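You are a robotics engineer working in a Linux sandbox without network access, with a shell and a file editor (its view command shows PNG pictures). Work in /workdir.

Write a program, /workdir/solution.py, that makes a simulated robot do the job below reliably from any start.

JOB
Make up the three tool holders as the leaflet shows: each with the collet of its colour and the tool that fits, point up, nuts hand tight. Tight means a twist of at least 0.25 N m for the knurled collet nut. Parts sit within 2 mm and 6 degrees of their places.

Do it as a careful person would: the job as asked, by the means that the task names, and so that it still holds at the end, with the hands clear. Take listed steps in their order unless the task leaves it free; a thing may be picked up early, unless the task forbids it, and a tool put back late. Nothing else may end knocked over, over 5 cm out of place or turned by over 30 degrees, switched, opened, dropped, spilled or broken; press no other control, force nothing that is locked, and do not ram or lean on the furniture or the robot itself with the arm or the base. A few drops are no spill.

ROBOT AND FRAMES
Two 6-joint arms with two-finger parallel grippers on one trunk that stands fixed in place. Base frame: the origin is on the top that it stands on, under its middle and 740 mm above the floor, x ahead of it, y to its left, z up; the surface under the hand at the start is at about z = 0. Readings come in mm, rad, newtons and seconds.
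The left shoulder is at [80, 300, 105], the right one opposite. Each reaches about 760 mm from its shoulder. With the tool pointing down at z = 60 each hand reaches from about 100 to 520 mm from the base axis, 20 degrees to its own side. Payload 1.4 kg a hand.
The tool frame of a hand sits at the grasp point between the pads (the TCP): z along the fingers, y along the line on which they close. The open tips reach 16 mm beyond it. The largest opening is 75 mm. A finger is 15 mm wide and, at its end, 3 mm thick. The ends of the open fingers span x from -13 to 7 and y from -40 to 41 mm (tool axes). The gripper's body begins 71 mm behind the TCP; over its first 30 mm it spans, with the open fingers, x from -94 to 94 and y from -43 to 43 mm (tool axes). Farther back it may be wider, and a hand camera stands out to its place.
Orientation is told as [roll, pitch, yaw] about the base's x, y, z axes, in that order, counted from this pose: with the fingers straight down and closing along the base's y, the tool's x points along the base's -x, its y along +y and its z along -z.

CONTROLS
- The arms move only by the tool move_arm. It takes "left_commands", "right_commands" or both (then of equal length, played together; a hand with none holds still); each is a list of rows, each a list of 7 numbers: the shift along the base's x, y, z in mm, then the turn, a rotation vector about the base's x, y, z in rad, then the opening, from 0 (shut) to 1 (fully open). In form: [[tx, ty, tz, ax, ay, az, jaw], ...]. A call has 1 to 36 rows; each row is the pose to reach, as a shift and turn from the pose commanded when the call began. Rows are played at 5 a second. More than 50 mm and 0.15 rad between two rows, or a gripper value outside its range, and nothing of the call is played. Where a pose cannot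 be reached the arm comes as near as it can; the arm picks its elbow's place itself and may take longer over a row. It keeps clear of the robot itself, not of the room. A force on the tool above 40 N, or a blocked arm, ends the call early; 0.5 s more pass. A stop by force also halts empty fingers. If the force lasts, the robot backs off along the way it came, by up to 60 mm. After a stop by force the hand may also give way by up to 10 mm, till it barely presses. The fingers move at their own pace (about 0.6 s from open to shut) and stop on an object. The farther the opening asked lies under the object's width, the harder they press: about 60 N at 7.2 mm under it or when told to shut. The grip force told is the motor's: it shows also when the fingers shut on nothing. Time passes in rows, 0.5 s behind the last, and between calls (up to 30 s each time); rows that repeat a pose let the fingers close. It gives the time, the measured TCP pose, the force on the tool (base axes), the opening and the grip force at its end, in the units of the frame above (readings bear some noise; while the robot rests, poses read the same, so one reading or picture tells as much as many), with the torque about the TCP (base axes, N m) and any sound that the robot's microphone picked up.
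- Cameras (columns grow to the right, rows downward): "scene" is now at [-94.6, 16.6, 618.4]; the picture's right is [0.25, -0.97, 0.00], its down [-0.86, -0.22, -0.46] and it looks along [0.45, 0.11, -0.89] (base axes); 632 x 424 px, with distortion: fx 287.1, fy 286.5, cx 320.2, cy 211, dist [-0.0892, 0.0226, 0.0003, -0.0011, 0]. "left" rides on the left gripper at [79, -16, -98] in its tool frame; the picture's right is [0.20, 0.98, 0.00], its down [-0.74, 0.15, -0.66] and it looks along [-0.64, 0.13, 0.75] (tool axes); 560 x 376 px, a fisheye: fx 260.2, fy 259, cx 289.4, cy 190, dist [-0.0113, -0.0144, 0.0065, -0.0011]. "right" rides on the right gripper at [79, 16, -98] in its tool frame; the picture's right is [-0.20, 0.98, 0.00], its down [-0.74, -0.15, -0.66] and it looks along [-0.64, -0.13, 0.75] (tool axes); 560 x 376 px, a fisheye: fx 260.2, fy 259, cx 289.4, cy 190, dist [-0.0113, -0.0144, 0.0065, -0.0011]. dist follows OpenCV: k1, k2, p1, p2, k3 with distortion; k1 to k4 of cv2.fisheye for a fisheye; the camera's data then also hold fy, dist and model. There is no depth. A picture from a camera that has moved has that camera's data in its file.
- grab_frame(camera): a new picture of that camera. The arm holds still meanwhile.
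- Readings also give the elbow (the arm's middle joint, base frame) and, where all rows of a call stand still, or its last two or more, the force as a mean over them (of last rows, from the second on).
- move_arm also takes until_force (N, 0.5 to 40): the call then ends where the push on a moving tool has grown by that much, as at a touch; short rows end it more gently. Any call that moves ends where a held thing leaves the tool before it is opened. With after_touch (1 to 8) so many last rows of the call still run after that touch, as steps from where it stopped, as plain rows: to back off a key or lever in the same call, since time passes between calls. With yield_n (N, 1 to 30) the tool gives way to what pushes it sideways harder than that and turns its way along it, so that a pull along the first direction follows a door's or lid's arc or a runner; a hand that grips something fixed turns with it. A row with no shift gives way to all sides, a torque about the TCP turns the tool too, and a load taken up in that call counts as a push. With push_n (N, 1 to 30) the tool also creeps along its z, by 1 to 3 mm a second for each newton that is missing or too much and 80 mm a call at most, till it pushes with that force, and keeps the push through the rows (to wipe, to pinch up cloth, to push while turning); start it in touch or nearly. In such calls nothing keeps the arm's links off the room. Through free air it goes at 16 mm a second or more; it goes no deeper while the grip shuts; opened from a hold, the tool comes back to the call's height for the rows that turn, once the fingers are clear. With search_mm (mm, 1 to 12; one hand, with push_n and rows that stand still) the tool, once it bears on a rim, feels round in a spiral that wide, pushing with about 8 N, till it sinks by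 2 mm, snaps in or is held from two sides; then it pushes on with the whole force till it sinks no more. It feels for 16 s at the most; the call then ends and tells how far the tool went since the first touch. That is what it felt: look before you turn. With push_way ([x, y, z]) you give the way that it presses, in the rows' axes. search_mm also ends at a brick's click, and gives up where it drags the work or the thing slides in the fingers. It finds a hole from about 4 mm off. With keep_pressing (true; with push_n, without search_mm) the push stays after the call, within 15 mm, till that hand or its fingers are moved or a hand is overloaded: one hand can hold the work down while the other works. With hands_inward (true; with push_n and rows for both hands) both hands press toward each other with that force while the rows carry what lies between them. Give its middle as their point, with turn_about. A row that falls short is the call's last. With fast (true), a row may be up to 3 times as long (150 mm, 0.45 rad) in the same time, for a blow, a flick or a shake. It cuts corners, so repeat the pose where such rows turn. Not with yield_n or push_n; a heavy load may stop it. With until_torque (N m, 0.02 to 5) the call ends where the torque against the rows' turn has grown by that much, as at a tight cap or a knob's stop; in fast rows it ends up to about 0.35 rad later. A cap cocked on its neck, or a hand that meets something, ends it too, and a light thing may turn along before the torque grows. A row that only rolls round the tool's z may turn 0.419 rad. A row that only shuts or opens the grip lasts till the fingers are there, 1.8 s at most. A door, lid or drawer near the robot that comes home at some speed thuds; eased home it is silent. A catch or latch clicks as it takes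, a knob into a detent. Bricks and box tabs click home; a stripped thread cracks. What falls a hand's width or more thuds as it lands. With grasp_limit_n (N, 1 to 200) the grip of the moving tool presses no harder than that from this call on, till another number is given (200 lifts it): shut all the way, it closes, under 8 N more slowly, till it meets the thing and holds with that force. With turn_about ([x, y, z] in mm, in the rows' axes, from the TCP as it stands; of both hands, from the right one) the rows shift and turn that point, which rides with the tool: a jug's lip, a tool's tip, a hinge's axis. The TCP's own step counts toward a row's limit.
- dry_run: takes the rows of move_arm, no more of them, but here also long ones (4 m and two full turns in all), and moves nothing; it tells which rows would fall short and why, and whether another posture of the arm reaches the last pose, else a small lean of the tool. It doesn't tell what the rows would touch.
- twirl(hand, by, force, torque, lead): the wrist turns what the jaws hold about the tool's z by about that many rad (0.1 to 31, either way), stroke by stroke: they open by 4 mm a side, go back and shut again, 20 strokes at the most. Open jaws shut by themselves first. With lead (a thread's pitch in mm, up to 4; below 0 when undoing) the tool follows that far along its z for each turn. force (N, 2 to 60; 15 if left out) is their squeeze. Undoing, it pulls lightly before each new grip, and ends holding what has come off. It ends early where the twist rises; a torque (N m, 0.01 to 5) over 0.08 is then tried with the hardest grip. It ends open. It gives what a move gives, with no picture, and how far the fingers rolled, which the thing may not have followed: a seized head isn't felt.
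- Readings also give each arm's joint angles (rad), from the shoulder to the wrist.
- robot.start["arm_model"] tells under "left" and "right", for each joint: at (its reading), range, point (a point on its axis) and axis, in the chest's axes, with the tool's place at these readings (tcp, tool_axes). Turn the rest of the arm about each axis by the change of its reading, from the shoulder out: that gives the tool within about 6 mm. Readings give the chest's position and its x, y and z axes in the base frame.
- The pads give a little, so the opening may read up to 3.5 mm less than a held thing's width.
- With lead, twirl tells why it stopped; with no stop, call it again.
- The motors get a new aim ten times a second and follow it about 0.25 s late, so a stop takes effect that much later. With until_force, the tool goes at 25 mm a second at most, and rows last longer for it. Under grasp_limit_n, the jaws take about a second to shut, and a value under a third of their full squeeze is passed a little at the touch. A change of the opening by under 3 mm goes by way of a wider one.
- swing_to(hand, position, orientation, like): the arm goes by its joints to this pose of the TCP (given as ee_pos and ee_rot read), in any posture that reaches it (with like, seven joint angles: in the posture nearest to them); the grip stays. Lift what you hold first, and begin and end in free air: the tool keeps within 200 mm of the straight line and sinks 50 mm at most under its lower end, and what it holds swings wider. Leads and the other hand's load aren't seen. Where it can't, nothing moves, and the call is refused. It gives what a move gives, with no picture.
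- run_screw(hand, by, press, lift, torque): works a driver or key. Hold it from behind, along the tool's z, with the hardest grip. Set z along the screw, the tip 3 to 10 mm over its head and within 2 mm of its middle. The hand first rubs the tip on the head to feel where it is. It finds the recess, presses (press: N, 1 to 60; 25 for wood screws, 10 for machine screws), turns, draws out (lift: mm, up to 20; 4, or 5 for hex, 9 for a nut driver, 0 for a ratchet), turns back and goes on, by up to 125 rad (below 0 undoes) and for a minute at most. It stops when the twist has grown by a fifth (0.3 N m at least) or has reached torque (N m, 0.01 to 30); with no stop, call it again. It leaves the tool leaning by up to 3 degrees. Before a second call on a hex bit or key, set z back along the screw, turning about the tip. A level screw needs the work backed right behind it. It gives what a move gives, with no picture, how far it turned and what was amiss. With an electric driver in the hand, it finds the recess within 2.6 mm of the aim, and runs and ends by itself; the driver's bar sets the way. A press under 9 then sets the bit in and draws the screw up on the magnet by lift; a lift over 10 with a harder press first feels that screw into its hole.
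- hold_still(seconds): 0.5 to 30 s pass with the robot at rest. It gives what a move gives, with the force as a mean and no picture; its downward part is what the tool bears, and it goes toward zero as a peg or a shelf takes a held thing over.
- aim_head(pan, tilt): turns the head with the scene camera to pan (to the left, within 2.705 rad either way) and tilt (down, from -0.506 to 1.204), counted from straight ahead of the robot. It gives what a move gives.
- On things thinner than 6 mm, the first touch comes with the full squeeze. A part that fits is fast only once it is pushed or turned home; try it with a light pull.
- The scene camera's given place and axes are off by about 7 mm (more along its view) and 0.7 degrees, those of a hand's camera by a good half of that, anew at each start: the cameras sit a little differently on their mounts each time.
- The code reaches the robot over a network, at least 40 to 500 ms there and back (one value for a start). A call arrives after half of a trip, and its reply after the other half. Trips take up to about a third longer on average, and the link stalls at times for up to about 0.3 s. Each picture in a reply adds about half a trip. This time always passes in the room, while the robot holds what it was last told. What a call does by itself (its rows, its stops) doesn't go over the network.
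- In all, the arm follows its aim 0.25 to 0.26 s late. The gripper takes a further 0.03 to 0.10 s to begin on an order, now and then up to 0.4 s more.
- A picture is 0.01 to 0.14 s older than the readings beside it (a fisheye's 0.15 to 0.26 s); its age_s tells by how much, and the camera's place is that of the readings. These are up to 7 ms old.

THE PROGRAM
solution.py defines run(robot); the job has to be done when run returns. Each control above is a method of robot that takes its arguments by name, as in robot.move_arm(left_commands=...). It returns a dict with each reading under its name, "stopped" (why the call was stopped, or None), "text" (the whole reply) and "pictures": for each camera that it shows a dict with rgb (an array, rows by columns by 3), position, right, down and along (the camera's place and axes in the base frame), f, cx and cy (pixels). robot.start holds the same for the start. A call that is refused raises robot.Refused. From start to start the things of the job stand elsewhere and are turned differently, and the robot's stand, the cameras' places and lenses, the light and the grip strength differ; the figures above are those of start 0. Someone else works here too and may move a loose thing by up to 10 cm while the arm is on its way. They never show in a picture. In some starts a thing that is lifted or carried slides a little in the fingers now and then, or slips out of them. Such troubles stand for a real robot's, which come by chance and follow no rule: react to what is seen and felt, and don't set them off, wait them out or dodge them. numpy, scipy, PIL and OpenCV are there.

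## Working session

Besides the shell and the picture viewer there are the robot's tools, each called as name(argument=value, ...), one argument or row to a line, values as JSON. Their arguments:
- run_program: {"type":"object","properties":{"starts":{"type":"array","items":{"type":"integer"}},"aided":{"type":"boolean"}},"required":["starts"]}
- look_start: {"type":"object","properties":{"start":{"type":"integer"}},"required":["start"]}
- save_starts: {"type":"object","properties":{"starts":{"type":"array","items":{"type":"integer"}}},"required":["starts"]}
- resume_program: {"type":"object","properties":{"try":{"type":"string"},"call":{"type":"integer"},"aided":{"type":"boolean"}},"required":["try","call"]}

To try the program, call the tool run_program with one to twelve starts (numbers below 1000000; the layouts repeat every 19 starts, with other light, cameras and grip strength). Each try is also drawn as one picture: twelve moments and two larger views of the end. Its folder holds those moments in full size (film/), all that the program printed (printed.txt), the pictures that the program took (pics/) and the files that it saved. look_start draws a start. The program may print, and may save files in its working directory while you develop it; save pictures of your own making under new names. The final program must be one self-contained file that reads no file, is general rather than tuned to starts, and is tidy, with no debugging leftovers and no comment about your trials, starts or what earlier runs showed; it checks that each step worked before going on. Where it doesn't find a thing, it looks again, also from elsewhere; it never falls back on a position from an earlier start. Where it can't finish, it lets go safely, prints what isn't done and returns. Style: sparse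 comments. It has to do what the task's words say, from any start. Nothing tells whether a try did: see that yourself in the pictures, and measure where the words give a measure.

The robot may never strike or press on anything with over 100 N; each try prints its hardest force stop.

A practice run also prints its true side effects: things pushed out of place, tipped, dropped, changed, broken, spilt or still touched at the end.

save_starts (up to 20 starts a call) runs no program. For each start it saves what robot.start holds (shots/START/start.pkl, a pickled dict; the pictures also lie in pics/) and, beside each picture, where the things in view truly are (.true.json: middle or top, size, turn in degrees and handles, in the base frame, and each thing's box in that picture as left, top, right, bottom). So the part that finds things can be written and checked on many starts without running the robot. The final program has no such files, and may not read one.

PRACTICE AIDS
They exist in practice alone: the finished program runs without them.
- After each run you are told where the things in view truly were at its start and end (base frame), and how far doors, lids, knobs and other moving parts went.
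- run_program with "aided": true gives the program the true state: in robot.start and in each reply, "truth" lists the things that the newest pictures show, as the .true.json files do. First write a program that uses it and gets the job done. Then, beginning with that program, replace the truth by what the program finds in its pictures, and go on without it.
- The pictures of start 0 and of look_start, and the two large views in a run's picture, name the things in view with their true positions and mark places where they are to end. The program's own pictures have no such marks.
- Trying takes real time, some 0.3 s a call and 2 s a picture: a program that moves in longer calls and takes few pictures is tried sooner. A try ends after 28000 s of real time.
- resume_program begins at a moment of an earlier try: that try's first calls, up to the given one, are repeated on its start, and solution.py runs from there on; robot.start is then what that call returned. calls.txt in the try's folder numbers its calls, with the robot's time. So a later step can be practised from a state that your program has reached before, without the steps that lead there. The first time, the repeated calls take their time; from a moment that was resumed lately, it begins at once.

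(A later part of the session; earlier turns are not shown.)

run_program(
  starts=[130,131,132,133,134,135,136,137],
  aided=true,
)

```text
start 130: the program ran to its end; ended at 1008 s after 474 calls; force stops 0; side effects: none; picture: runs/025_start130/film.png
truly, at the start (base frame, mm): red-ringed collet middle [426.0, -172.0, 17.0], turned -149.0 degrees; thin end mill middle [142.0, -480.0, 37.0], turned -97.0 degrees; yellow-ringed collet middle [438.0, -49.0, 17.0], turned -155.0 degrees; blue-ringed collet middle [538.0, 57.0, 17.0], turned -25.0 degrees; thick end mill middle [149.0, -424.0, 46.0], turned -97.0 degrees; knurled collet nut middle [167.0, 40.0, 11.0], turned -83.0 degrees; knurled collet nut middle [191.0, -56.0, 11.0], turned 77.0 degrees; knurled collet nut middle [400.0, -315.0, 11.0], turned -109.0 degrees; collet block middle [285.0, 140.0, 9.0], turned -90.0 degrees; leaflet middle [601.0, -208.0, 133.0], turned -99.0 degrees; tool block middle [149.0, -424.0, 13.0], turned -97.0 degrees; magnifying glass middle [670.0, 310.0, 9.0], turned -70.0 degrees
truly, at the end (base frame, mm): red-ringed collet middle [310.0, -50.0, 94.0], turned 178.0 degrees; thin end mill middle [310.0, -50.0, 110.0], turned 166.0 degrees; yellow-ringed collet middle [310.0, -150.0, 94.0], turned -167.0 degrees; spotting drill middle [310.0, -150.0, 114.0], turned 110.0 degrees; blue-ringed collet middle [310.0, -250.0, 94.0], turned -50.0 degrees; thick end mill middle [191.0, -335.0, 6.0], turned 25.0 degrees; knurled collet nut middle [167.0, 40.0, 11.0], turned -83.0 degrees; knurled collet nut middle [191.0, -56.0, 11.0], turned 77.0 degrees; knurled collet nut middle [400.0, -315.0, 11.0], turned -109.0 degrees; tool block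 middle [149.0, -424.0, 13.0], turned -97.0 degrees
[130] TROUBLE tool red it slipped out of the fingers
[311] TROUBLE tool yellow it slipped out of the fingers
[318] TROUBLE tool yellow it stands elsewhere
[375] TROUBLE tool blue it slipped out of the fingers
[412] TROUBLE tool blue it is not on the holder
[422] TROUBLE tool blue it is out of reach
[425] TROUBLE tool blue it is out of reach
[428] TROUBLE tool blue it is out of reach
[431] TROUBLE tool blue it is out of reach
[434] TROUBLE tool blue it is out of reach
[437] TROUBLE tool blue it is out of reach
[440] TROUBLE tool blue it is out of reach
[443] TROUBLE tool blue it is out of reach
[446] TROUBLE tool blue it is out of reach
[449] TROUBLE tool blue it is out of reach
[452] TROUBLE tool blue it is out of reach
[455] TROUBLE tool blue it is out of reach
[458] TROUBLE tool blue it is out of reach
[461] TROUBLE tool blue it is out of reach
[464] TROUBLE tool blue it is out of reac

start 131: the program did not end by itself; ended at 756 s after 404 calls; force stops 0; side effects: th tool12 is still touched; picture: runs/025_start131/film.png
truly, at the start (base frame, mm): red-ringed collet middle [249.0, -29.0, 17.0], turned -161.0 degrees; thin end mill middle [198.0, -334.0, 37.0], turned -80.0 degrees; yellow-ringed collet middle [552.0, 73.0, 17.0], turned -121.0 degrees; spotting drill middle [178.0, -224.0, 41.0], turned -80.0 degrees; blue-ringed collet middle [419.0, -99.0, 17.0], turned -171.0 degrees; thick end mill middle [188.0, -279.0, 46.0], turned -80.0 degrees; knurled collet nut middle [266.0, 359.0, 11.0], turned 97.0 degrees; knurled collet nut middle [396.0, 129.0, 11.0], turned 130.0 degrees; knurled collet nut middle [389.0, -334.0, 11.0], turned -164.0 degrees; collet block middle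 [285.0, 190.0, 9.0], turned -90.0 degrees; leaflet middle [614.0, -210.0, 133.0], turned -100.0 degrees; tool block middle [188.0, -279.0, 13.0], turned -80.0 degrees; magnifying glass middle [670.0, 360.0, 9.0], turned -70.0 degrees; calculator middle [670.0, -580.0, 10.0], turned -102.0 degrees
truly, at the end (base frame, mm): red-ringed collet middle [310.0, 0.0, 94.0], turned -139.0 degrees; thin end mill middle [310.0, 0.0, 110.0], turned 16.0 degrees; yellow-ringed collet middle [310.0, -100.0, 94.0], turned -157.0 degrees; spotting drill middle [31.0, -307.0, 5.0], turned -153.0 degrees; blue-ringed collet middle [310.0, -200.0, 94.0], turned 144.0 degrees; thick end mill middle [317.0, -198.0, 153.0], turned -19.0 degrees; knurled collet nut middle [266.0, 359.0, 11.0], turned 97.0 degrees; knurled collet nut middle [396.0, 129.0, 11.0], turned 130.0 degrees; knurled collet nut middle [389.0, -334.0, 11.0], turned -164.0 degrees; tool block middle [188.0, -279.0, 13.0], turned -80.0 degrees; leaflet middle [614.0, -210.0, 133.0], turned -100.0 degrees; collet block middle [285.0, 190.0, 9.0], turned -90.0 degrees

start 132: the program did not end by itself; ended at 1089 s after 506 calls; force stops 0; side effects: none; picture: runs/025_start132/film.png
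truly, at the start (base frame, mm): red-ringed collet middle [336.0, 317.0, 17.0], turned 119.0 degrees; thin end mill middle [166.0, -446.0, 37.0], turned -93.0 degrees; yellow-ringed collet middle [182.0, -100.0, 17.0], turned 100.0 degrees; blue-ringed collet middle [417.0, -37.0, 17.0], turned 31.0 degrees; knurled collet nut middle [468.0, 188.0, 11.0], turned 174.0 degrees; knurled collet nut middle [124.0, -93.0, 11.0], turned -100.0 degrees; knurled collet nut middle [447.0, -94.0, 11.0], turned 82.0 degrees; collet block middle [285.0, 190.0, 9.0], turned -90.0 degrees; tool block middle [170.0, -390.0, 13.0], turned -93.0 degrees; magnifying glass middle [670.0, 360.0, 9.0], turned -70.0 degrees; leaflet middle [653.0, -94.0, 133.0], turned -83.0 degrees; calculator middle [670.0, -580.0, 10.0], turned -102.0 degrees
truly, at the end (base frame, mm): red-ringed collet middle [310.0, 0.0, 94.0], turned 69.0 degrees; thin end mill middle [310.0, 0.0, 110.0], turned -135.0 degrees; yellow-ringed collet middle [310.0, -100.0, 94.0], turned 106.0 degrees; spotting drill middle [310.0, -100.0, 114.0], turned 89.0 degrees; blue-ringed collet middle [310.0, -200.0, 94.0], turned -22.0 degrees; thick end mill middle [804.0, -459.0, 6.0], turned 180.0 degrees; knurled collet nut middle [468.0, 188.0, 11.0], turned 174.0 degrees; knurled collet nut middle [124.0, -93.0, 11.0], turned -100.0 degrees; knurled collet nut middle [447.0, -94.0, 11.0], turned 82.0 degrees; collet block middle [285.0, 190.0, 9.0], turned -90.0 degrees; tool block middle [176.0, -390.0, 13.0], turned -95.0 degrees; magnifying glass middle [670.0, 360.0, 9.0], turned -70.0 degrees

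start 133: the program ran to its end; ended at 1097 s after 465 calls; force stops 0; side effects: none; picture: runs/025_start133/film.png
truly, at the start (base frame, mm): red-ringed collet middle [178.0, 63.0, 17.0], turned 145.0 degrees; thin end mill middle [344.0, -225.0, 37.0], turned -109.0 degrees; yellow-ringed collet middle [199.0, 171.0, 17.0], turned -92.0 degrees; spotting drill middle [380.0, -120.0, 41.0], turned -109.0 degrees; blue-ringed collet middle [209.0, 451.0, 17.0], turned 116.0 degrees; thick end mill middle [362.0, -172.0, 46.0], turned -109.0 degrees; knurled collet nut middle [186.0, 238.0, 11.0], turned -74.0 degrees; knurled collet nut middle [424.0, 83.0, 11.0], turned -154.0 degrees; knurled collet nut middle [205.0, -57.0, 11.0], turned -43.0 degrees; tool block middle [362.0, -172.0, 13.0], turned -109.0 degrees; collet block middle [285.0, 390.0, 9.0], turned -90.0 degrees; leaflet middle [618.0, 186.0, 133.0], turned -90.0 degrees; calculator middle [670.0, -380.0, 10.0], turned -102.0 degrees; magnifying glass middle [670.0, 560.0, 9.0], turned -70.0 degrees
truly, at the end (base frame, mm): red-ringed collet middle [310.0, 200.0, 94.0], turned -173.0 degrees; thin end mill middle [310.0, 200.0, 110.0], turned 114.0 degrees; yellow-ringed collet middle [310.0, 100.0, 94.0], turned -103.0 degrees; spotting drill middle [310.0, 100.0, 114.0], turned -93.0 degrees; blue-ringed collet middle [310.0, 0.0, 94.0], turned 21.0 degrees; thick end mill middle [310.0, 0.0, 119.0], turned 110.0 degrees; knurled collet nut middle [186.0, 238.0, 11.0], turned -74.0 degrees; knurled collet nut middle [424.0, 83.0, 11.0], turned -154.0 degrees; knurled collet nut middle [205.0, -57.0, 11.0], turned -43.0 degrees; valve body middle [70.0, -925.0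, 10.0], turned -86.0 degrees; locating pin middle [203.0, -925.0, 23.0], turned -90.0 degrees; heel post middle [257.0, -925.0, 31.0], turned -90.0 degrees; locating pin middle [203.0, -985.0, 23.0], turned -90.0 degrees; collet block middle [285.0, 390.0, 9.0], turned -90.0 degrees; pin stand middle [230.0, -985.0, 9.0], turned -90.0 degrees; locating pin middle [257.0, -985.0, 23.0], turned -90.0 degrees
[23] TROUBLE collet red it stands elsewhere
[125] TROUBLE tool red it slipped out of the fingers
[179] TROUBLE tool yellow it slipped out of the fingers
[248] TROUBLE tool blue it slipped out of the fingers
[255] TROUBLE tool blue it is not where it was
[262] TROUBLE tool blue it is not where it was
[269] TROUBLE tool blue it is not where it was
[276] TROUBLE tool blue it is not where it was
[283] TROUBLE tool blue it is out of reach
[290] TROUBLE tool blue it is not where it was
[306] TROUBLE tool blue it is not where it was
[313] TROUBLE tool blue it is not where it was
[323] TROUBLE tool blue it is not where it was
[330] TROUBLE tool blue it stands elsewhere
[333] TROUBLE tool blue it is out of reach
[336] TROUBLE tool blue it stands elsewhere
[339] TROUBLE tool blue it stands elsewhere
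[342] TROUBLE tool blue it is out of reach

start 134: the program ran to its end; ended at 1352 s after 519 calls; force stops 0; side effects: none; picture: runs/025_start134/film.png
truly, at the start (base frame, mm): red-ringed collet middle [155.0, -57.0, 17.0], turned -158.0 degrees; thin end mill middle [217.0, -340.0, 37.0], turned -70.0 degrees; yellow-ringed collet middle [391.0, 65.0, 17.0], turned -151.0 degrees; spotting drill middle [180.0, -234.0, 41.0], turned -70.0 degrees; blue-ringed collet middle [395.0, -31.0, 17.0], turned 67.0 degrees; thick end mill middle [199.0, -287.0, 46.0], turned -70.0 degrees; knurled collet nut middle [540.0, 249.0, 11.0], turned -62.0 degrees; knurled collet nut middle [369.0, 256.0, 11.0], turned 27.0 degrees; knurled collet nut middle [382.0, -238.0, 11.0], turned 159.0 degrees; collet block middle [285.0, 190.0, 9.0], turned -90.0 degrees; tool block middle [199.0, -287.0, 13.0], turned -70.0 degrees; leaflet middle [600.0, -141.0, 133.0], turned -72.0 degrees; magnifying glass middle [670.0, 360.0, 9.0], turned -70.0 degrees; calculator middle [670.0, -580.0, 10.0], turned -102.0 degrees
truly, at the end (base frame, mm): red-ringed collet middle [310.0, -1.0, 94.0], turned 180.0 degrees; thin end mill middle [310.0, -1.0, 110.0], turned 43.0 degrees; yellow-ringed collet middle [310.0, -100.0, 94.0], turned -123.0 degrees; spotting drill middle [256.0, -195.0, 5.0], turned -6.0 degrees; blue-ringed collet middle [310.0, -200.0, 94.0], turned 8.0 degrees; thick end mill middle [350.0, -368.0, 42.0], turned -84.0 degrees; knurled collet nut middle [540.0, 249.0, 11.0], turned -62.0 degrees; knurled collet nut middle [369.0, 256.0, 11.0], turned 27.0 degrees; knurled collet nut middle [382.0, -238.0, 11.0], turned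 159.0 degrees; tool block middle [199.0, -287.0, 13.0], turned -70.0 degrees
[41] regard 0.60 [ 0.53 -0.1  -3.52] SLID err [-0.8 -0.5 -0.1] true [312, 0, 116] tilt 1
[130] TROUBLE tool red it slipped out of the fingers
[137] TROUBLE tool red it is out of reach
[140] TROUBLE tool red it is out of reach
[194] TROUBLE tool yellow it slipped out of the fingers
[201] TROUBLE tool yellow it is out of reach
[204] TROUBLE tool yellow it is out of reach
[207] TROUBLE tool yellow it is out of reach
[210] TROUBLE tool yellow it is out of reach
[213] TROUBLE tool yellow it is out of reach
[216] TROUBLE tool yellow it is out of reach
[219] TROUBLE tool yellow it is out of reach
[222] TROUBLE tool yellow it is out of reach
[225] TROUBLE tool yellow it is out of reach
[239] TROUBLE tool blue it slipped out of the fingers
[408] TROUBLE tool blue it does not go in
[419] TROUBLE tool yellow it is out of reach
[422] TROUBLE tool yellow it is out of reach
[425] TROUBLE tool yellow i

start 135: the program ran to its end; ended at 1137 s after 422 calls; force stops 0; side effects: none; picture: runs/025_start135/film.png
truly, at the start (base frame, mm): red-ringed collet middle [384.0, 25.0, 17.0], turned 69.0 degrees; thin end mill middle [248.0, -485.0, 37.0], turned -125.0 degrees; yellow-ringed collet middle [193.0, -57.0, 17.0], turned 92.0 degrees; spotting drill middle [313.0, -393.0, 41.0], turned -125.0 degrees; blue-ringed collet middle [348.0, -179.0, 17.0], turned 15.0 degrees; thick end mill middle [281.0, -439.0, 46.0], turned -125.0 degrees; knurled collet nut middle [104.0, 107.0, 11.0], turned 95.0 degrees; knurled collet nut middle [111.0, -65.0, 11.0], turned -130.0 degrees; knurled collet nut middle [19.0, -452.0, 11.0], turned -58.0 degrees; leaflet middle [489.0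, -266.0, 133.0], turned -91.0 degrees; collet block middle [235.0, 140.0, 9.0], turned -90.0 degrees; magnifying glass middle [620.0, 310.0, 9.0], turned -70.0 degrees; tool block middle [281.0, -439.0, 13.0], turned -125.0 degrees
truly, at the end (base frame, mm): red-ringed collet middle [259.0, -50.0, 94.0], turned 60.0 degrees; thin end mill middle [259.0, -50.0, 110.0], turned 16.0 degrees; yellow-ringed collet middle [260.0, -150.0, 94.0], turned 22.0 degrees; spotting drill middle [290.0, -402.0, 31.0], turned 1.0 degrees; blue-ringed collet middle [260.0, -250.0, 94.0], turned 88.0 degrees; thick end mill middle [183.0, -337.0, 6.0], turned -76.0 degrees; knurled collet nut middle [104.0, 107.0, 11.0], turned 95.0 degrees; knurled collet nut middle [111.0, -65.0, 11.0], turned -130.0 degrees; knurled collet nut middle [19.0, -452.0, 11.0], turned -58.0 degrees; tool block middle [280.0, -439.0, 13.0], turned -125.0 degrees
[39] regard 0.32 [ -0.14  -0.14 -20.12] SLID err [ 4.6  6.7 -2.1] true [386, 26, 40] tilt 0
[58] regard 0.42 [-15.86   0.89   4.81] SLID err [ 3.5  2.9 -8.8] true [253, -57, 132] tilt 24
[76] TROUBLE collet yellow it stands elsewhere
[149] TROUBLE tool red it slipped out of the fingers
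[271] TROUBLE tool yellow it slipped out of the fingers
[284] TROUBLE tool yellow it is out of reach
[287] TROUBLE tool yellow it stands elsewhere
[290] TROUBLE tool yellow it is out of reach
[293] TROUBLE tool yellow it is out of reach
[296] TROUBLE tool yellow it stands elsewhere
[299] TROUBLE tool yellow it stands elsewhere
[302] TROUBLE tool yellow it stands elsewhere
[305] TROUBLE tool yellow it is out of reach
[308] TROUBLE tool yellow it is out of reach
[324] TROUBLE tool blue it slipped out of the fingers
[337] TROUBLE tool blue it is out of reach
[340] TROUBLE tool blue it is out of reach
[343] TR

start 136: the program ran to its end; ended at 708 s after 357 calls; force stops 0; side effects: none; picture: runs/025_start136/film.png
truly, at the start (base frame, mm): red-ringed collet middle [398.0, 88.0, 17.0], turned 164.0 degrees; thin end mill middle [239.0, -465.0, 37.0], turned -55.0 degrees; yellow-ringed collet middle [283.0, 147.0, 17.0], turned -129.0 degrees; spotting drill middle [175.0, -373.0, 41.0], turned -55.0 degrees; blue-ringed collet middle [213.0, -159.0, 17.0], turned 52.0 degrees; thick end mill middle [207.0, -419.0, 46.0], turned -55.0 degrees; knurled collet nut middle [264.0, 292.0, 11.0], turned 52.0 degrees; knurled collet nut middle [350.0, 262.0, 11.0], turned 132.0 degrees; knurled collet nut middle [180.0, -74.0, 11.0], turned -174.0 degrees; tool block middle [207.0, -419.0, 13.0], turned -55.0 degrees; collet block middle [227.0, 96.0, 9.0], turned -105.0 degrees; magnifying glass middle [670.0, 360.0, 9.0], turned -70.0 degrees; leaflet middle [596.0, -43.0, 133.0], turned -99.0 degrees; calculator middle [670.0, -580.0, 10.0], turned -102.0 degrees
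truly, at the end (base frame, mm): red-ringed collet middle [310.0, 0.0, 94.0], turned 141.0 degrees; thin end mill middle [310.0, -1.0, 110.0], turned 125.0 degrees; yellow-ringed collet middle [310.0, -100.0, 94.0], turned -179.0 degrees; spotting drill middle [310.0, -100.0, 114.0], turned 42.0 degrees; blue-ringed collet middle [310.0, -200.0, 94.0], turned -6.0 degrees; thick end mill middle [310.0, -200.0, 119.0], turned 58.0 degrees; knurled collet nut middle [264.0, 292.0, 11.0], turned 52.0 degrees; knurled collet nut middle [350.0, 262.0, 11.0], turned 132.0 degrees; knurled collet nut middle [180.0, -74.0, 11.0], turned -174.0 degrees; tool block middle [206.0, -419.0, 13.0], turned -55.0 degrees
[128] TROUBLE tool red it slipped out of the fingers
[244] TROUBLE tool yellow it slipped out of the fingers
[297] TROUBLE tool blue it slipped out of the fingers
[304] TROUBLE tool blue it is out of reach
[307] TROUBLE tool blue it is out of reach
[310] TROUBLE tool blue it stands elsewhere
[313] TROUBLE tool blue it stands elsewhere
[316] TROUBLE tool blue it stands elsewhere

start 137: the program ran to its end; ended at 571 s after 273 calls; force stops 0; side effects: th tool8 on the floor; th tool10 is still touched; picture: runs/025_start137/film.png
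truly, at the start (base frame, mm): red-ringed collet middle [96.0, 77.0, 17.0], turned 76.0 degrees; thin end mill middle [262.0, -448.0, 37.0], turned -125.0 degrees; yellow-ringed collet middle [428.0, 222.0, 17.0], turned 41.0 degrees; spotting drill middle [326.0, -356.0, 41.0], turned -125.0 degrees; blue-ringed collet middle [157.0, 79.0, 17.0], turned 6.0 degrees; thick end mill middle [294.0, -402.0, 46.0], turned -125.0 degrees; knurled collet nut middle [374.0, 54.0, 11.0], turned 179.0 degrees; knurled collet nut middle [320.0, 328.0, 11.0], turned 161.0 degrees; knurled collet nut middle [426.0, -166.0, 11.0], turned -111.0 degrees; tool block middle [294.0, -402.0, 13.0], turned -125.0 degrees; collet block middle [285.0, 190.0, 9.0], turned -90.0 degrees; magnifying glass middle [670.0, 360.0, 9.0], turned -70.0 degrees; leaflet middle [642.0, -107.0, 133.0], turned -105.0 degrees; calculator middle [670.0, -580.0, 10.0], turned -102.0 degrees
truly, at the end (base frame, mm): red-ringed collet middle [310.0, 0.0, 94.0], turned 30.0 degrees; yellow-ringed collet middle [310.0, -100.0, 94.0], turned -11.0 degrees; spotting drill middle [100.0, -697.0, 210.0], turned -155.0 degrees; blue-ringed collet middle [310.0, -200.0, 94.0], turned -39.0 degrees; thick end mill middle [294.0, -402.0, 46.0], turned -125.0 degrees; knurled collet nut middle [374.0, 54.0, 11.0], turned 179.0 degrees; knurled collet nut middle [320.0, 328.0, 11.0], turned 161.0 degrees; knurled collet nut middle [426.0, -166.0, 11.0], turned -111.0 degrees; tool block middle [294.0, -402.0, 13.0], turned -125.0 degrees
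[34] TROUBLE collet red it slipped out of the fingers
[36] TROUBLE collet red stopped in row 1 (right hand): the held thing left the tool; the commanded pose is now the measured one
[39] TROUBLE collet red it stands elsewhere
[162] TROUBLE tool red it slipped out of the fingers
[232] TROUBLE tool red the tool for the red holder is nowhere to be seen
[252] TROUBLE tool yellow it slipped out of the fingers
[272] TROUBLE tool yellow there is no free way for the arm
[272] TROUBLE tool yellow there is no place to set it down
[272] TROUBLE tool yellow there is no place to set it down
[272] TROUBLE tool yellow there is no place to set it down
[272] TROUBLE tool yellow there is no place to set it down
[272] TROUBLE tool yellow there is no place to set it down
[272] TROUBLE tool yellow there is no place to set it down
[272] TROUBLE tool yellow there is no place to set it down
[272] TROUBLE tool y
```

```bash
cd /workdir; for s in 131 132; do echo == $s; ls runs/025_start$s; tail -n 25 runs/025_start$s/printed.txt | cut -c1-200; tail -n 5 runs/025_start$s/calls.txt | cut -c1-250; done; cat dev/logger.py; cat dev/p
```

```text
== 131
calls.txt
film
film.png
pics
printed.txt
solution.py
400 751.8 s move_arm
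401 752.5 s move_arm
402 752.6 s grab_frame
403 754.1 s move_arm
404 755.9 s move_arm
== 132
calls.txt
film
film.png
pics
printed.txt
solution.py
502 1073.0 s move_arm
503 1080.6 s move_arm
504 1081.0 s grab_frame
505 1082.5 s grab_frame
506 1089.3 s move_arm
import pickle as _pk, traceback as _tb, time as _tm, builtins as _bi, io as _io, base64 as _b64
_out=[]
def print(*a): _out.append('[%d] '%(len(LOG.log)-1)+' '.join(('%.2f'%v if isinstance(v,(float,np.floating)) else str(v)) for v in a))
def _named():
    N={k:v for k,v in globals().items() if isinstance(v,(Lathe,Prism)) or (isinstance(v,type) and v.__module__==Pose.__module__)}
    N.update({'C'+k:v for k,v in COLLETS.items()});N.update({'T'+k:v for k,v in TOOLS.items()});N['robot']=globals().get('LOG');return N
def _dumps(o):
    I={id(v):k for k,v in _named().items()};b=_io.BytesIO()
    class P(_pk.Pickler):
        def persistent_id(s,o):return 'EMPTY' if isinstance(o,list) and o and isinstance(o[0],tuple) and isinstance(o[0][0],Picture) else I.get(id(o))
    P(b).dump(o);return b.getvalue()
def _loads(b):
    N=_named()
    class U(_pk.Unpickler):
        def persistent_load(s,k):return [] if k=='EMPTY' else N[k]
    return U(_io.BytesIO(b)).load()
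class _Log:
    def __init__(s,r): s._r=r;s.start=r.start;s.Refused=r.Refused;s.log=[('start',None,r.start)];s.truth=r.start.get('truth');s.T={};s.extra=[];s.states={};s.job=None
    def __getattr__(s,n):
        f=getattr(s._r,n)
        def g(**k):
            if s.job is not None:s.states[len(s.log)-1]=_dumps(s.job)
            t=_tm.time()
            try:o=f(**k)
            except s.Refused as e:
                s.log.append((n,k,{'text':'REFUSED '+str(e)}));print('REFUSED',e);raise
            s.log.append((n,k,o));s.T.setdefault(n,[]).append(_tm.time()-t)
            if n=='grab_frame' and o.get('truth'):s.truth=o['truth']
            if n!='grab_frame' and s.note():print('  >',s.note())
            return o
        return g
    def note(s):
        return ' | '.join(l for l in s.log[-1][2]['text'].split('\n') if l.strip() and not l.startswith(('left_','right_','chest','head','t:')) and 'joints allow' not in l)
    def true(s,name,near=None):
        if isinstance(name,Part):
            near=name.place if name.pose is not None else np.zeros(3)
            name='nut' if name.kind=='nut' else name.colour+'-r' if name.kind=='collet' else dict(red='thin',yellow='drill',blue='thick')[name.colour]
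        c=[t for t in s.truth or () if name in t['name']]
        if not c:return None
        t=min(c,key=lambda t:norm(np.array(t['centre'])-near));return [int(v) for v in t['centre']],t['tilt'],t['yaw'],t['foot_top_z']
_run=run
_init=Job.__init__
def _init2(s,r):_init(s,r);LOG.job=s
Job.__init__=_init2
def run(robot):
    global LOG
    LOG=r=_Log(robot);np.set_printoptions(suppress=True,linewidth=170,precision=2);t=_tm.time()
    try:
        if '_STATE' in globals():
            job=_loads(_b64.b64decode(_STATE));r.job=job
            for a in job.arms:a.note(robot.start)
            resumed(job)
        else:_run(r)
    except Exception:print(_tb.format_exc());_bi.print('CRASH')
    finally:
        _bi.print('\n'.join(l for l in _out if any(w in l for w in ('TROUBLE','SLID','Not done','Stopped early','TIGHT')))[:900])
        print('wall',_tm.time()-t,'cpu',_tm.process_time(),{k:(len(v),round(sum(v))) for k,v in r.T.items()})
        _pk.dump(r.log,open('log.pkl','wb'));open('log.txt','w').write('\n'.join(_out)+'\n');_pk.dump((r.extra,r.states),open('extra.pkl','wb'))
def _off(s,part,pose):
    t=s.true(part)
    if t is None or s.job is None:return ''
    if not hasattr(s.job,'F'):
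        m=[t for t in s.start.get('truth') or () if 'magn' in t['name']]
        if not m:return ''
        s.job.F=np.array(m[0]['centre'])*(1,1,0)-(360,460,0)
    e=s.job.scene.fixture.local(pose(UP*part.shape.height/2))+s.job.F-t[0]
    return 'err %s true %s tilt %s'%(e.round(1),t[0],t[1])
_Log.off=_off
def resumed(job):
    job.work()
    for arm in job.arms:job.park(arm)
_reg=Scene.register
def _reg2(s,pic,doubt):
    g=pic.pose;c=_reg(s,pic,doubt);d=g.to(pic.pose);print('look' if pic.fisheye else 'glance',pic.fit.score,int(pic.fit.count),d[0].round(1),np.degrees(d[1]).round(1));return c
Scene.register=_reg2
#!/bin/bash
awk -F'[][]' -v a=$2 -v b=$3 '$2>=a && $2<=b' /workdir/runs/$1/log.txt | grep -v -E "${4:-zzzz}" | sed 's/ for the / /;s/ holder / /' | cut -c1-170
```

```bash
cd /workdir; for s in 130 133 134 135 136 137; do tail -n 1 runs/025_start$s/log.txt | cut -c1-250; ls -la runs/025_start$s/*.pkl | awk '{print $5}' | xargs; done; for d in runs/024_*; do tail -n 1 $d/log.txt | cut -c1-150; done; ls -la --time-style=full-iso runs/025_start*/calls.txt; cat runs/025_start131/printed.txt | wc; grep -c grab runs/025_start*/calls.txt; ls runs/025_start131/pics | wc -l; free -m
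```

```text
[474] wall 1968.16 cpu 419.29 {'aim_head': (1, 4), 'move_arm': (325, 924), 'grab_frame': (148, 346)}
35136199 103040127
[465] wall 2148.35 cpu 466.93 {'aim_head': (1, 4), 'move_arm': (305, 958), 'grab_frame': (159, 373)}
35583161 111596291
[519] wall 2577.53 cpu 567.68 {'aim_head': (1, 5), 'move_arm': (332, 1193), 'grab_frame': (186, 519)}
36683748 131487514
[422] wall 2426.00 cpu 622.54 {'aim_head': (1, 6), 'move_arm': (259, 1002), 'grab_frame': (162, 421)}
33922951 115142785
[357] wall 1414.52 cpu 202.44 {'aim_head': (1, 4), 'move_arm': (255, 740), 'grab_frame': (101, 300)}
32051601 70369004
[273] wall 1139.98 cpu 242.30 {'aim_head': (1, 4), 'move_arm': (169, 540), 'grab_frame': (103, 235)}
29869103 73896573
[568] wall 1779.00 cpu 118.60 {'aim_head': (1, 2), 'move_arm': (466, 1345), 'grab_frame': (101, 219)}
[597] wall 1705.57 cpu 74.02 {'aim_head': (1, 2), 'move_arm': (504, 1364), 'grab_frame': (92, 200)}
[621] wall 1724.35 cpu 80.09 {'aim_head': (1, 2), 'move_arm': (521, 1356), 'grab_frame': (99, 206)}
[666] wall 1830.00 cpu 90.26 {'aim_head': (1, 3), 'move_arm': (555, 1427), 'grab_frame': (110, 238)}
[548] wall 1708.99 cpu 76.67 {'aim_head': (1, 2), 'move_arm': (453, 1339), 'grab_frame': (94, 219)}
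[615] wall 1891.33 cpu 80.07 {'aim_head': (1, 2), 'move_arm': (522, 1529), 'grab_frame': (92, 216)}
[666] wall 2129.69 cpu 203.76 {'aim_head': (1, 2), 'move_arm': (549, 1537), 'grab_frame': (116, 254)}
[536] wall 1598.36 cpu 73.14 {'aim_head': (1, 2), 'move_arm': (446, 1248), 'grab_frame': (89, 193)}
[586] wall 1729.88 cpu 91.56 {'aim_head': (1, 3), 'move_arm': (488, 1337), 'grab_frame': (97, 203)}
[970] wall 3943.61 cpu 966.16 {'aim_head': (1, 2), 'move_arm': (538, 1911), 'grab_frame': (431, 949)}
[585] wall 1633.11 cpu 77.65 {'aim_head': (1, 2), 'move_arm': (493, 1299), 'grab_frame': (91, 188)}
[609] wall 1643.09 cpu 91.20 {'aim_head': (1, 2), 'move_arm': (508, 1284), 'grab_frame': (100, 198)}
-rw-r--r-- 1 agent agent 10093 1970-01-01 00:00:00.000000000 +0000 runs/025_start130/calls.txt
-rw-r--r-- 1 agent agent  8622 1970-01-01 00:00:00.000000000 +0000 runs/025_start131/calls.txt
-rw-r--r-- 1 agent agent 10877 1970-01-01 00:00:00.000000000 +0000 runs/025_start132/calls.txt
-rw-r--r-- 1 agent agent 10013 1970-01-01 00:00:00.000000000 +0000 runs/025_start133/calls.txt
-rw-r--r-- 1 agent agent 11206 1970-01-01 00:00:00.000000000 +0000 runs/025_start134/calls.txt
-rw-r--r-- 1 agent agent  9042 1970-01-01 00:00:00.000000000 +0000 runs/025_start135/calls.txt
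-rw-r--r-- 1 agent agent  7540 1970-01-01 00:00:00.000000000 +0000 runs/025_start136/calls.txt
-rw-r--r-- 1 agent agent  5793 1970-01-01 00:00:00.000000000 +0000 runs/025_start137/calls.txt
      0       0       0
runs/025_start130/calls.txt:148
runs/025_start131/calls.txt:151
runs/025_start132/calls.txt:193
runs/025_start133/calls.txt:159
runs/025_start134/calls.txt:186
runs/025_start135/calls.txt:162
runs/025_start136/calls.txt:101
runs/025_start137/calls.txt:103
308
               total        used        free      shared  buff/cache   available
Mem:            3984         373        3230          13         620        3610
Swap:              0           0           0
```

View /workdir/runs/025_start131/film.png

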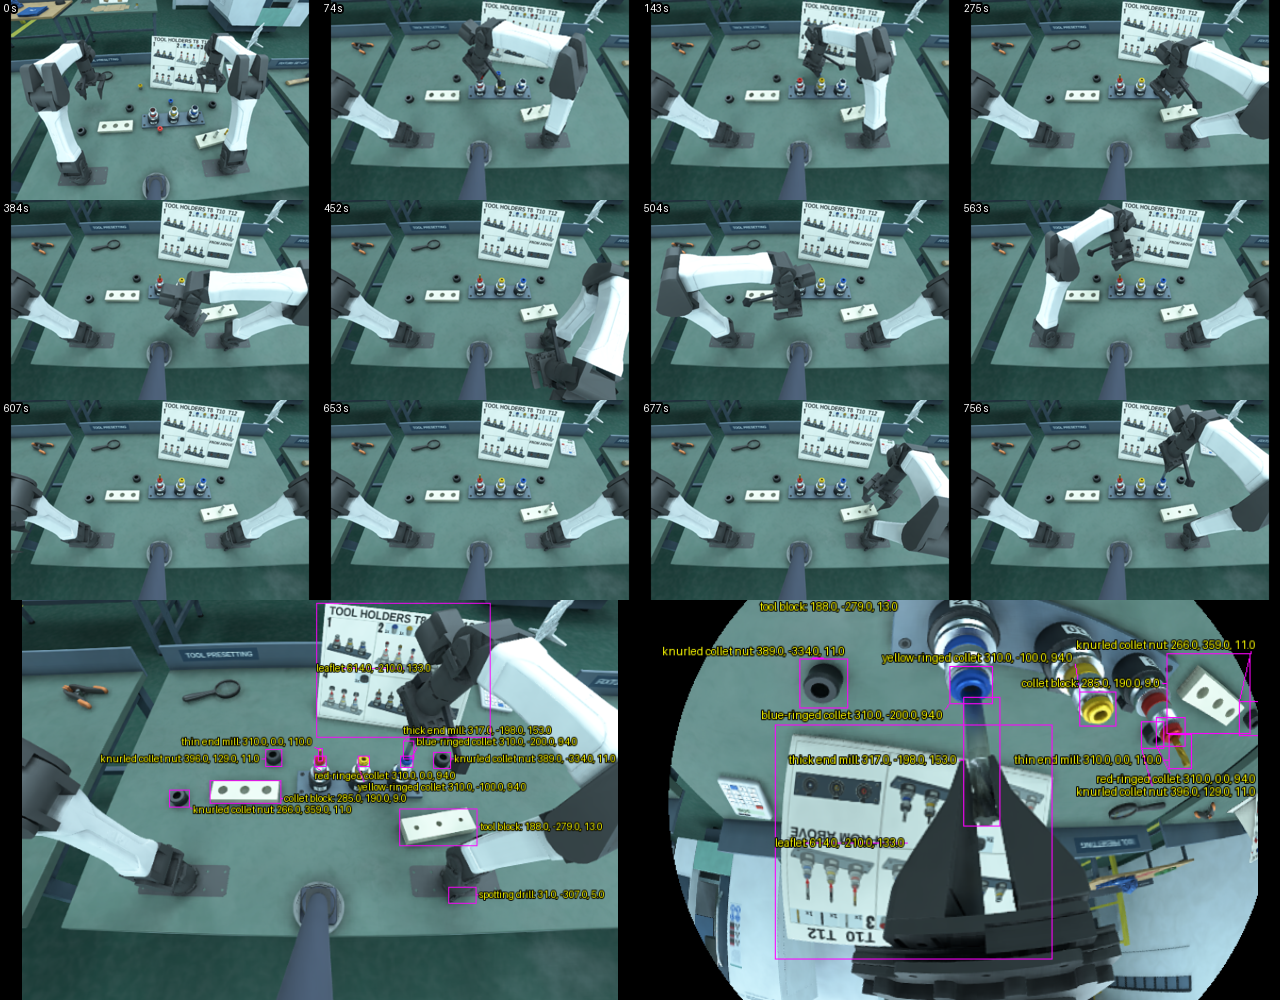

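```bash
cd /workdir; cat dev/common.py; cat dev/m.py dev/sub.py dev/state.py dev/t_reach.py; dev/p 025_start130 372 428 'glance|sank' | head -50
```

```text
import glob,pickle,sys,os,json
os.chdir('/workdir');sys.path.insert(0,'dev')
for f in sorted(glob.glob('src/*.py')): exec(compile(open(f).read(),f,'exec'))
from mont import mont
np.set_printoptions(suppress=True,linewidth=170,precision=2)
def shots(run):
    L=pickle.load(open(sorted(glob.glob(f'runs/{run}*'))[0]+'/log.pkl','rb'));last={};out=[]
    for i,(n,k,o) in enumerate(L):
        if 'left_ee_pos' in o: last=o
        if n=='grab_frame': out.append((i,k['camera'],o['pictures'][k['camera']],last,o.get('truth')))
    return L[0][2],out
def draw(pic,uvs,scale=3,box=None,cols=((0,0,255),(0,255,0),(255,0,255),(0,255,255)),flip=True):
    if box is None:
        a=np.vstack(uvs);lo=np.maximum(a.min(0)-10,0).astype(int);hi=(a.max(0)+10).astype(int);box=(*lo,*hi)
    im=pic.rgb[box[1]:box[3],box[0]:box[2],::-1].astype(np.uint8)
    if scale>20: scale=scale/max(im.shape[:2])
    im=cv2.resize(im,None,fx=scale,fy=scale,interpolation=cv2.INTER_CUBIC)
    for uv,c in zip(uvs,cols*9):
        for p in (uv-box[:2]+.5)*scale-.5: cv2.circle(im,(int(round(p[0])),int(round(p[1]))),1 if scale>2.5 else 0,c,-1)
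    return im[::-1,::-1].copy() if flip and pic.fisheye else im
class Run:
    "a logged try, with the program's state before each call"
    def __init__(s,run,extra=None):
        s.dir=sorted(glob.glob(f'runs/{run}*'))[0];s.L=pickle.load(open(s.dir+'/log.pkl','rb'));s.extra,s.states=pickle.load(open(s.dir+'/extra.pkl','rb'))
    def job(s,i): return _loads(s.states[i])
    def pic(s,i):
        "picture of call i, posed with the state after it"
        n,k,o=s.L[i];c=k['camera'];pic=Picture(o['pictures'][c]);J=s.job(i if i in s.states else i-1)
        if c!='scene':
            a=J.arms[HANDS.index(c)];pic.pose=a.tool@a.mount();pic.free[grown(gripper_mask(pic,a.mount(),a.gap),3)]=0
            J.scene.hide_arms(pic,[b for b in J.arms if b is not a]);return pic,J,a
        J.scene.hide_arms(pic,J.arms);return pic,J,None
    def truth(s,i,name,near=0):
        c=[t for t in s.L[i][2].get('truth',()) if name in t['name']]
        return min(c,key=lambda t:norm(np.array(t['centre'])-near)) if c else None
import io as _io,pickle as _pk
_s=open('dev/logger.py').read();exec(_s[_s.index('def _named'):_s.index('class _Log')])
LOG=None
if 0:
    class Job:pass
def drop_pics(d):
    for i,c,data,state in d['P']:
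        pic=Picture(data);J=_loads(state)
        if c!='scene':
            a=J.arms[HANDS.index(c)];a.track(pic.given@a.given_mount.inv());pic.pose=a.tool@a.mount();pic.free[grown(gripper_mask(pic,a.mount(),a.gap),3)]=0
            J.scene.hide_arms(pic,[b for b in J.arms if b is not a])
        else:J.scene.hide_arms(pic,J.arms);J.scene.register(pic,J.HEAD_DOUBT)
        yield i,pic,J,J.scene.fixture(np.array(d['T']['centre'])-d['F'])
TRIED=[]
def upgrade(J):
    for p in J.scene.parts:
        n=Part(p.kind,p.colour)
        for k in ('tint','waist','tilts','eyes','traces','sure'):setattr(p,k,getattr(n,k))
    return J
def why(room,q):
    X,r=room.arm.body(q,room.gap);r0=r;r=r+np.clip(.7*(r-6),0,np.where(r<20,9,5))
    o=[(room.arm.leeway(q,room.gap),'leeway',0),((norm(X[:,None]-room.other[0])-r[:,None]-room.other[1]).min()-20,'other',0),((X[:,2]-r).min()*4,'floor',0)]
    for t in room.things:
        d=t.shape.distance(t.pose,X)-r;o.append((d.min(),t.name,r0[d.argmin()]))
    return ' '.join('%s(%d):%.0f'%(n,k,d) for d,n,k in sorted(o)[:3])+' slack %.2f'%room.arm.slack(q)
# m.py run cols scale crop|- calls...  -> v/m.png (pictures by call number)
import sys,pickle,glob,cv2,numpy as np
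sys.path.insert(0,'/workdir/dev');from mont import mont
run,cols,sc,crop=sys.argv[1:5];L=pickle.load(open(sorted(glob.glob(f'/workdir/runs/{run}*'))[0]+'/log.pkl','rb'));ims=[]
for i in sys.argv[5:]:
    n,k,o=L[int(i)];c=k['camera'] if k else 'scene';im=np.array(o['pictures'][c]['rgb'],np.uint8)[...,::-1]
    if c!='scene':im=im[::-1,::-1]
    if crop!='-':a=[int(v) for v in crop.split(',')];im=im[a[1]:a[3],a[0]:a[2]]
    ims.append(cv2.resize(im,None,fx=float(sc),fy=float(sc),interpolation=cv2.INTER_CUBIC if float(sc)>1 else cv2.INTER_AREA))
mont(ims,'/workdir/v/m.png',int(cols),sys.argv[5:])
import sys
def sub(f,a,b):
    f='/workdir/src/'+f if '/' not in f else f
    s=open(f).read()
    assert s.count(a)==1,(f,s.count(a),a[:70])
    open(f,'w').write(s.replace(a,b))
def cut(f,a,z,b):
    "replace from the start of a up to (not including) z; z=None: to the end"
    f='/workdir/src/'+f if '/' not in f else f
    s=open(f).read()
    assert s.count(a)==1,(f,s.count(a),a[:70])
    i=s.index(a);j=len(s) if z is None else s.index(z,i+1)
    open(f,'w').write(s[:i]+b+s[j:])
# state.py run call  -> /tmp/state.py to be added to a build
import sys,glob,pickle,base64
ex,st=pickle.load(open(sorted(glob.glob(f'/workdir/runs/{sys.argv[1]}*'))[0]+'/extra.pkl','rb'))
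open('/tmp/state.py','w').write('_STATE=%r\n'%base64.b64encode(st[int(sys.argv[2])]))
__name__='x';exec(open('/workdir/dev/t_plan.py').read())
E=pickle.load(open('/tmp/errs.pkl','rb'))
for s in map(int,sys.argv[2:]):
    rows=[]
    for shift,errs in E[::int(sys.argv[1])]:
        J=setup(s);S=J.scene;o=[]
        for t in S.things():
            if t.name not in('post','arm','arm plate'):t.pose=t.pose.moved(shift)
        for a,e in zip(J.arms,errs):a.error=e;a.rest=stance(a,1.5*a.side,370,230,.55);a.views=4
        for kind,c in product(SEATS,COLOURS):
            part=J.share(S.loose(dict(collet=[S.collets[c]],tool=[S.tools[c]],nut=S.nuts)[kind]),c)
            if kind=='tool':part.slot=0
            co=J.plan(part,part.level,J.seat(kind,c))[0]
            o.append(co if co<99 else J.choose(part,J.seat(kind,c))[0])
            part.pose,part.holder=J.over(c,SEATS[kind]),c
        rows.append(o)
    print(s,np.max(rows,0).round(1),np.isinf(rows).any(1).sum(),flush=True)
[372] look 0.00 0 [0. 0. 0.] [0. 0. 0.]
[372] regard 0.64 [-0.08  0.26 -0.08]  err [-0.3 -1.1  0. ] true [151, -426, 91] tilt 0
[374] DROP tool blue [ 141.39 -420.92   57.38]
[375] TROUBLE tool blue it slipped out of the fingers
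[380] look 0.75 68 [0. 0. 0.] [0. 0. 0.]
[380] PLAN tool blue 3.17 right 1.14 0.00 [ 150.07 -442.3     5.3 ] None
[382] look 0.74 286 [ 0.5  0.6 -0.4] [-0.2 -0.2 -0.1]
[386] look 0.72 143 [ 0.4  0.4 -0.6] [-0.1  0.   0. ]
[386] measure tool blue 0.53 [ 0.85  0.61 -0.02] err [ -0.3   0.  -15.5] true [204, -433, 21] tilt 112
[390] look 0.69 131 [ 0.6  0.4 -0.5] [-0.1 -0.   0. ]
[390] measure tool blue 0.46 [ 0.39 -2.59  0.02] err [  0.2  -1.  -15.4] true [204, -434, 21] tilt 112
[392] look 0.76 280 [ 0.3  0.6 -0.4] [-0.1 -0.1 -0.1]
[392] regard 0.34 [-0.05 -0.36 -0.03]  err [ -0.2  -1.4 -15.2] true [208, -435, 62] tilt 111
[394] look 0.45 20 [0. 0. 0.] [0. 0. 0.]
[394] regard 0.33 [-0.06 -0.49  0.  ]  err [15.   2.  -1.2] true [291, -255, 178] tilt 23
[398] look 0.70 45 [0. 0. 0.] [0. 0. 0.]
[398] regard 0.39 [-0.02 -0.1   0.03]  err [15.3  3.3 -1.1] true [294, -253, 170] tilt 22
[398] hover (0, 0, 0) [ -0.71   0.12 127.45] [ 0.9 -0.5  1.8]
[408] look 0.63 169 [ 0.7 -0.1  1.3] [ 0.  -0.4 -0.1]
[408] ring 0.38 0.82
[408] check tool blue 0.19 0.99 [-0.01  0.06 -0.61] err [119.   85.1 111.9] true [191, -335, 6] tilt 90
[410] look 0.74 678 [ 0.1 -0.1 -0. ] [-0.   0.  -0.1]
[410] ring 1.00 1.00
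[410] check tool blue 0.06 0.01 [-0.03  0.03 -0.  ] err [119.   85.  112.5] true [191, -335, 6] tilt 90
[412] look 0.72 375 [-0.7  0.1  0.4] [0.  0.1 0.1]
[412] ring 1.00 1.00
[412] check tool blue 0.09 0.20 [ 0.01  0.05 -2.47] err [119.   85.1 110. ] true [191, -335, 6] tilt 90
[412] TROUBLE tool blue it is not on the holder
[417] look 0.75 807 [ 0.3 -0.1 -0.5] [-0.  -0.1 -0. ]
[420] look 0.61 551 [-0.   0.2  0.1] [ 0.1  0.  -0.1]
[422] look 0.74 477 [-0.3  0.2 -0.1] [0.  0.1 0.1]
[422] TROUBLE tool blue it is out of reach
[425] look 0.69 240 [ 0.2  0.2 -0.1] [-0.1 -0.1  0. ]
[425] TROUBLE tool blue it is out of reach
[428] look 0.78 373 [-0.3  0.4 -0.6] [-0.   0.   0.2]
[428] TROUBLE tool blue it is out of reach
```

```bash
cd /workdir; ls runs | cut -c1-3 | uniq -c | xargs; for d in runs/0{1[0-9],2[0-4]}_*; do if [ -f $d/log.txt ] && ! grep -q DROP $d/log.txt; then a=$(grep -E "slipped out" $d/log.txt | sed 's/TROUBLE//;s/it slipped out of the fingers//' | xargs); b=$(grep -E "^\[[0-9]+\] (Not done|Stopped)" $d/log.txt | cut -c1-110 | xargs -0 | tr '\n' ' '); n=$(grep -c PLAN $d/log.txt); s=$(grep -c SLID $d/log.txt); echo "$(basename $d) picks=$n slid=$s $a $b"; fi; done
```

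```text
1 002 1 003 2 004 1 005 1 006 1 007 1 008 1 009 1 010 4 011 1 012 1 013 1 014 1 015 2 016 12 017 12 018 2 019 12 020 10 021 12 022 1 023 12 024 8 025
010_start8 picks=0 slid=0   
011_start0 picks=7 slid=4   
011_start13 picks=11 slid=7   
011_start8 picks=14 slid=4   
011_start9 picks=18 slid=2   
012_start13 picks=0 slid=0   
013_start9 picks=0 slid=0   
014_start0 picks=0 slid=0   
015_start0 picks=0 slid=0   
016_start6 picks=12 slid=0   
016_start9 picks=14 slid=1   
017_start10 picks=9 slid=2   
017_start12 picks=10 slid=0   
017_start15 picks=10 slid=1   
017_start19 picks=10 slid=0   
017_start2 picks=10 slid=2   
017_start20 picks=8 slid=1   
017_start25 picks=17 slid=0   
017_start28 picks=18 slid=5 [58] collet yellow [292] nut red  
017_start3 picks=11 slid=0   
017_start4 picks=8 slid=3   
017_start5 picks=12 slid=0 [96] collet blue  
017_start7 picks=10 slid=0   
018_start11 picks=3 slid=0  [424] Not done: the red holder, from its tool on (it is nowhere to be seen). [424] Not done: the yellow holder, from its tool on (it is nowhere to be seen). [424] Not done: the blue holder, from its tool on (it is nowhere to be seen).  
018_start14 picks=4 slid=0  [450] Not done: the red holder, from its tool on (it is nowhere to be seen). [450] Not done: the yellow holder, from its tool on (it is nowhere to be seen). [450] Not done: the blue holder, from its tool on (it is nowhere to be seen).  
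018_start16 picks=3 slid=0  [447] Not done: the red holder, from its tool on (it is nowhere to be seen). [447] Not done: the yellow holder, from its tool on (it is nowhere to be seen). [447] Not done: the blue holder, from its tool on (it is nowhere to be seen).  
018_start17 picks=3 slid=0  [541] Not done: the red holder, from its tool on (it is nowhere to be seen). [541] Not done: the yellow holder, from its tool on (it is nowhere to be seen). [541] Not done: the blue holder, from its tool on (it is nowhere to be seen).  
018_start18 picks=3 slid=0  [448] Not done: the red holder, from its tool on (it is nowhere to be seen). [448] Not done: the yellow holder, from its tool on (it is nowhere to be seen). [448] Not done: the blue holder, from its tool on (it is nowhere to be seen).  
018_start20 picks=3 slid=1  [448] Not done: the red holder, from its tool on (it is nowhere to be seen). [448] Not done: the yellow holder, from its tool on (it is nowhere to be seen). [448] Not done: the blue holder, from its tool on (it is nowhere to be seen).  
018_start23 picks=3 slid=0  [418] Not done: the red holder, from its tool on (it is nowhere to be seen). [418] Not done: the yellow holder, from its tool on (it is nowhere to be seen). [418] Not done: the blue holder, from its tool on (it is nowhere to be seen).  
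018_start28 picks=3 slid=0  [450] Not done: the red holder, from its tool on (it is nowhere to be seen). [450] Not done: the yellow holder, from its tool on (it is nowhere to be seen). [450] Not done: the blue holder, from its tool on (it is nowhere to be seen).  
018_start34 picks=3 slid=1  [452] Not done: the red holder, from its tool on (it is nowhere to be seen). [452] Not done: the yellow holder, from its tool on (it is nowhere to be seen). [452] Not done: the blue holder, from its tool on (it is nowhere to be seen).  
018_start44 picks=4 slid=0  [469] Not done: the red holder, from its tool on (it is nowhere to be seen). [469] Not done: the yellow holder, from its tool on (it is nowhere to be seen). [469] Not done: the blue holder, from its tool on (it is nowhere to be seen).  
018_start5 picks=4 slid=0 [62] collet yellow [479] Not done: the red holder, from its tool on (it is nowhere to be seen). [479] Not done: the yellow holder, from its tool on (it is nowhere to be seen). [479] Not done: the blue holder, from its tool on (it is nowhere to be seen).  
018_start8 picks=3 slid=0  [449] Not done: the red holder, from its tool on (it is nowhere to be seen). [449] Not done: the yellow holder, from its tool on (it is nowhere to be seen). [449] Not done: the blue holder, from its tool on (it is nowhere to be seen).  
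019_start28 picks=9 slid=2   
019_start33 picks=9 slid=3  [812] Not done: the yellow holder, from its tool on (the tool for the yellow holder is nowhere to be seen).  
020_start20 picks=11 slid=0 [363] nut yellow  
020_start30 picks=9 slid=0   
020_start35 picks=7 slid=0 [32] collet red [518] Not done: the red holder, from its collet on (the collet for the red holder is nowhere to be seen).  
020_start36 picks=9 slid=0   
020_start37 picks=9 slid=0   
020_start42 picks=9 slid=0   
020_start47 picks=10 slid=0   
020_start5 picks=9 slid=1   
020_start52 picks=9 slid=0   
020_start53 picks=9 slid=0   
020_start63 picks=9 slid=0  [558] Not done: the red holder, from its collet on (the collet for the red holder is nowhere to be seen).  
020_start8 picks=10 slid=2   
021_start0 picks=9 slid=0   
021_start1 picks=9 slid=0   
021_start10 picks=8 slid=0   
021_start12 picks=9 slid=0   
021_start16 picks=0 slid=0   
021_start2 picks=9 slid=0   
021_start3 picks=9 slid=0   
021_start4 picks=10 slid=0   
021_start6 picks=8 slid=0   
021_start7 picks=9 slid=0   
024_start101 picks=10 slid=0 [36] collet red  
024_start103 picks=10 slid=0   
024_start108 picks=9 slid=0   
024_start110 picks=11 slid=2   
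024_start111 picks=9 slid=0   
024_start112 picks=9 slid=0   
024_start115 picks=14 slid=0 [32] collet red [107] collet yellow  
024_start116 picks=9 slid=0   
024_start117 picks=10 slid=0   
024_start118 picks=25 slid=0 [203] tool blue [970] Not done: the blue holder, from its tool on (it is not where it was).  
024_start120 picks=9 slid=0   
024_start123 picks=10 slid=0 [371] nut yellow  
```

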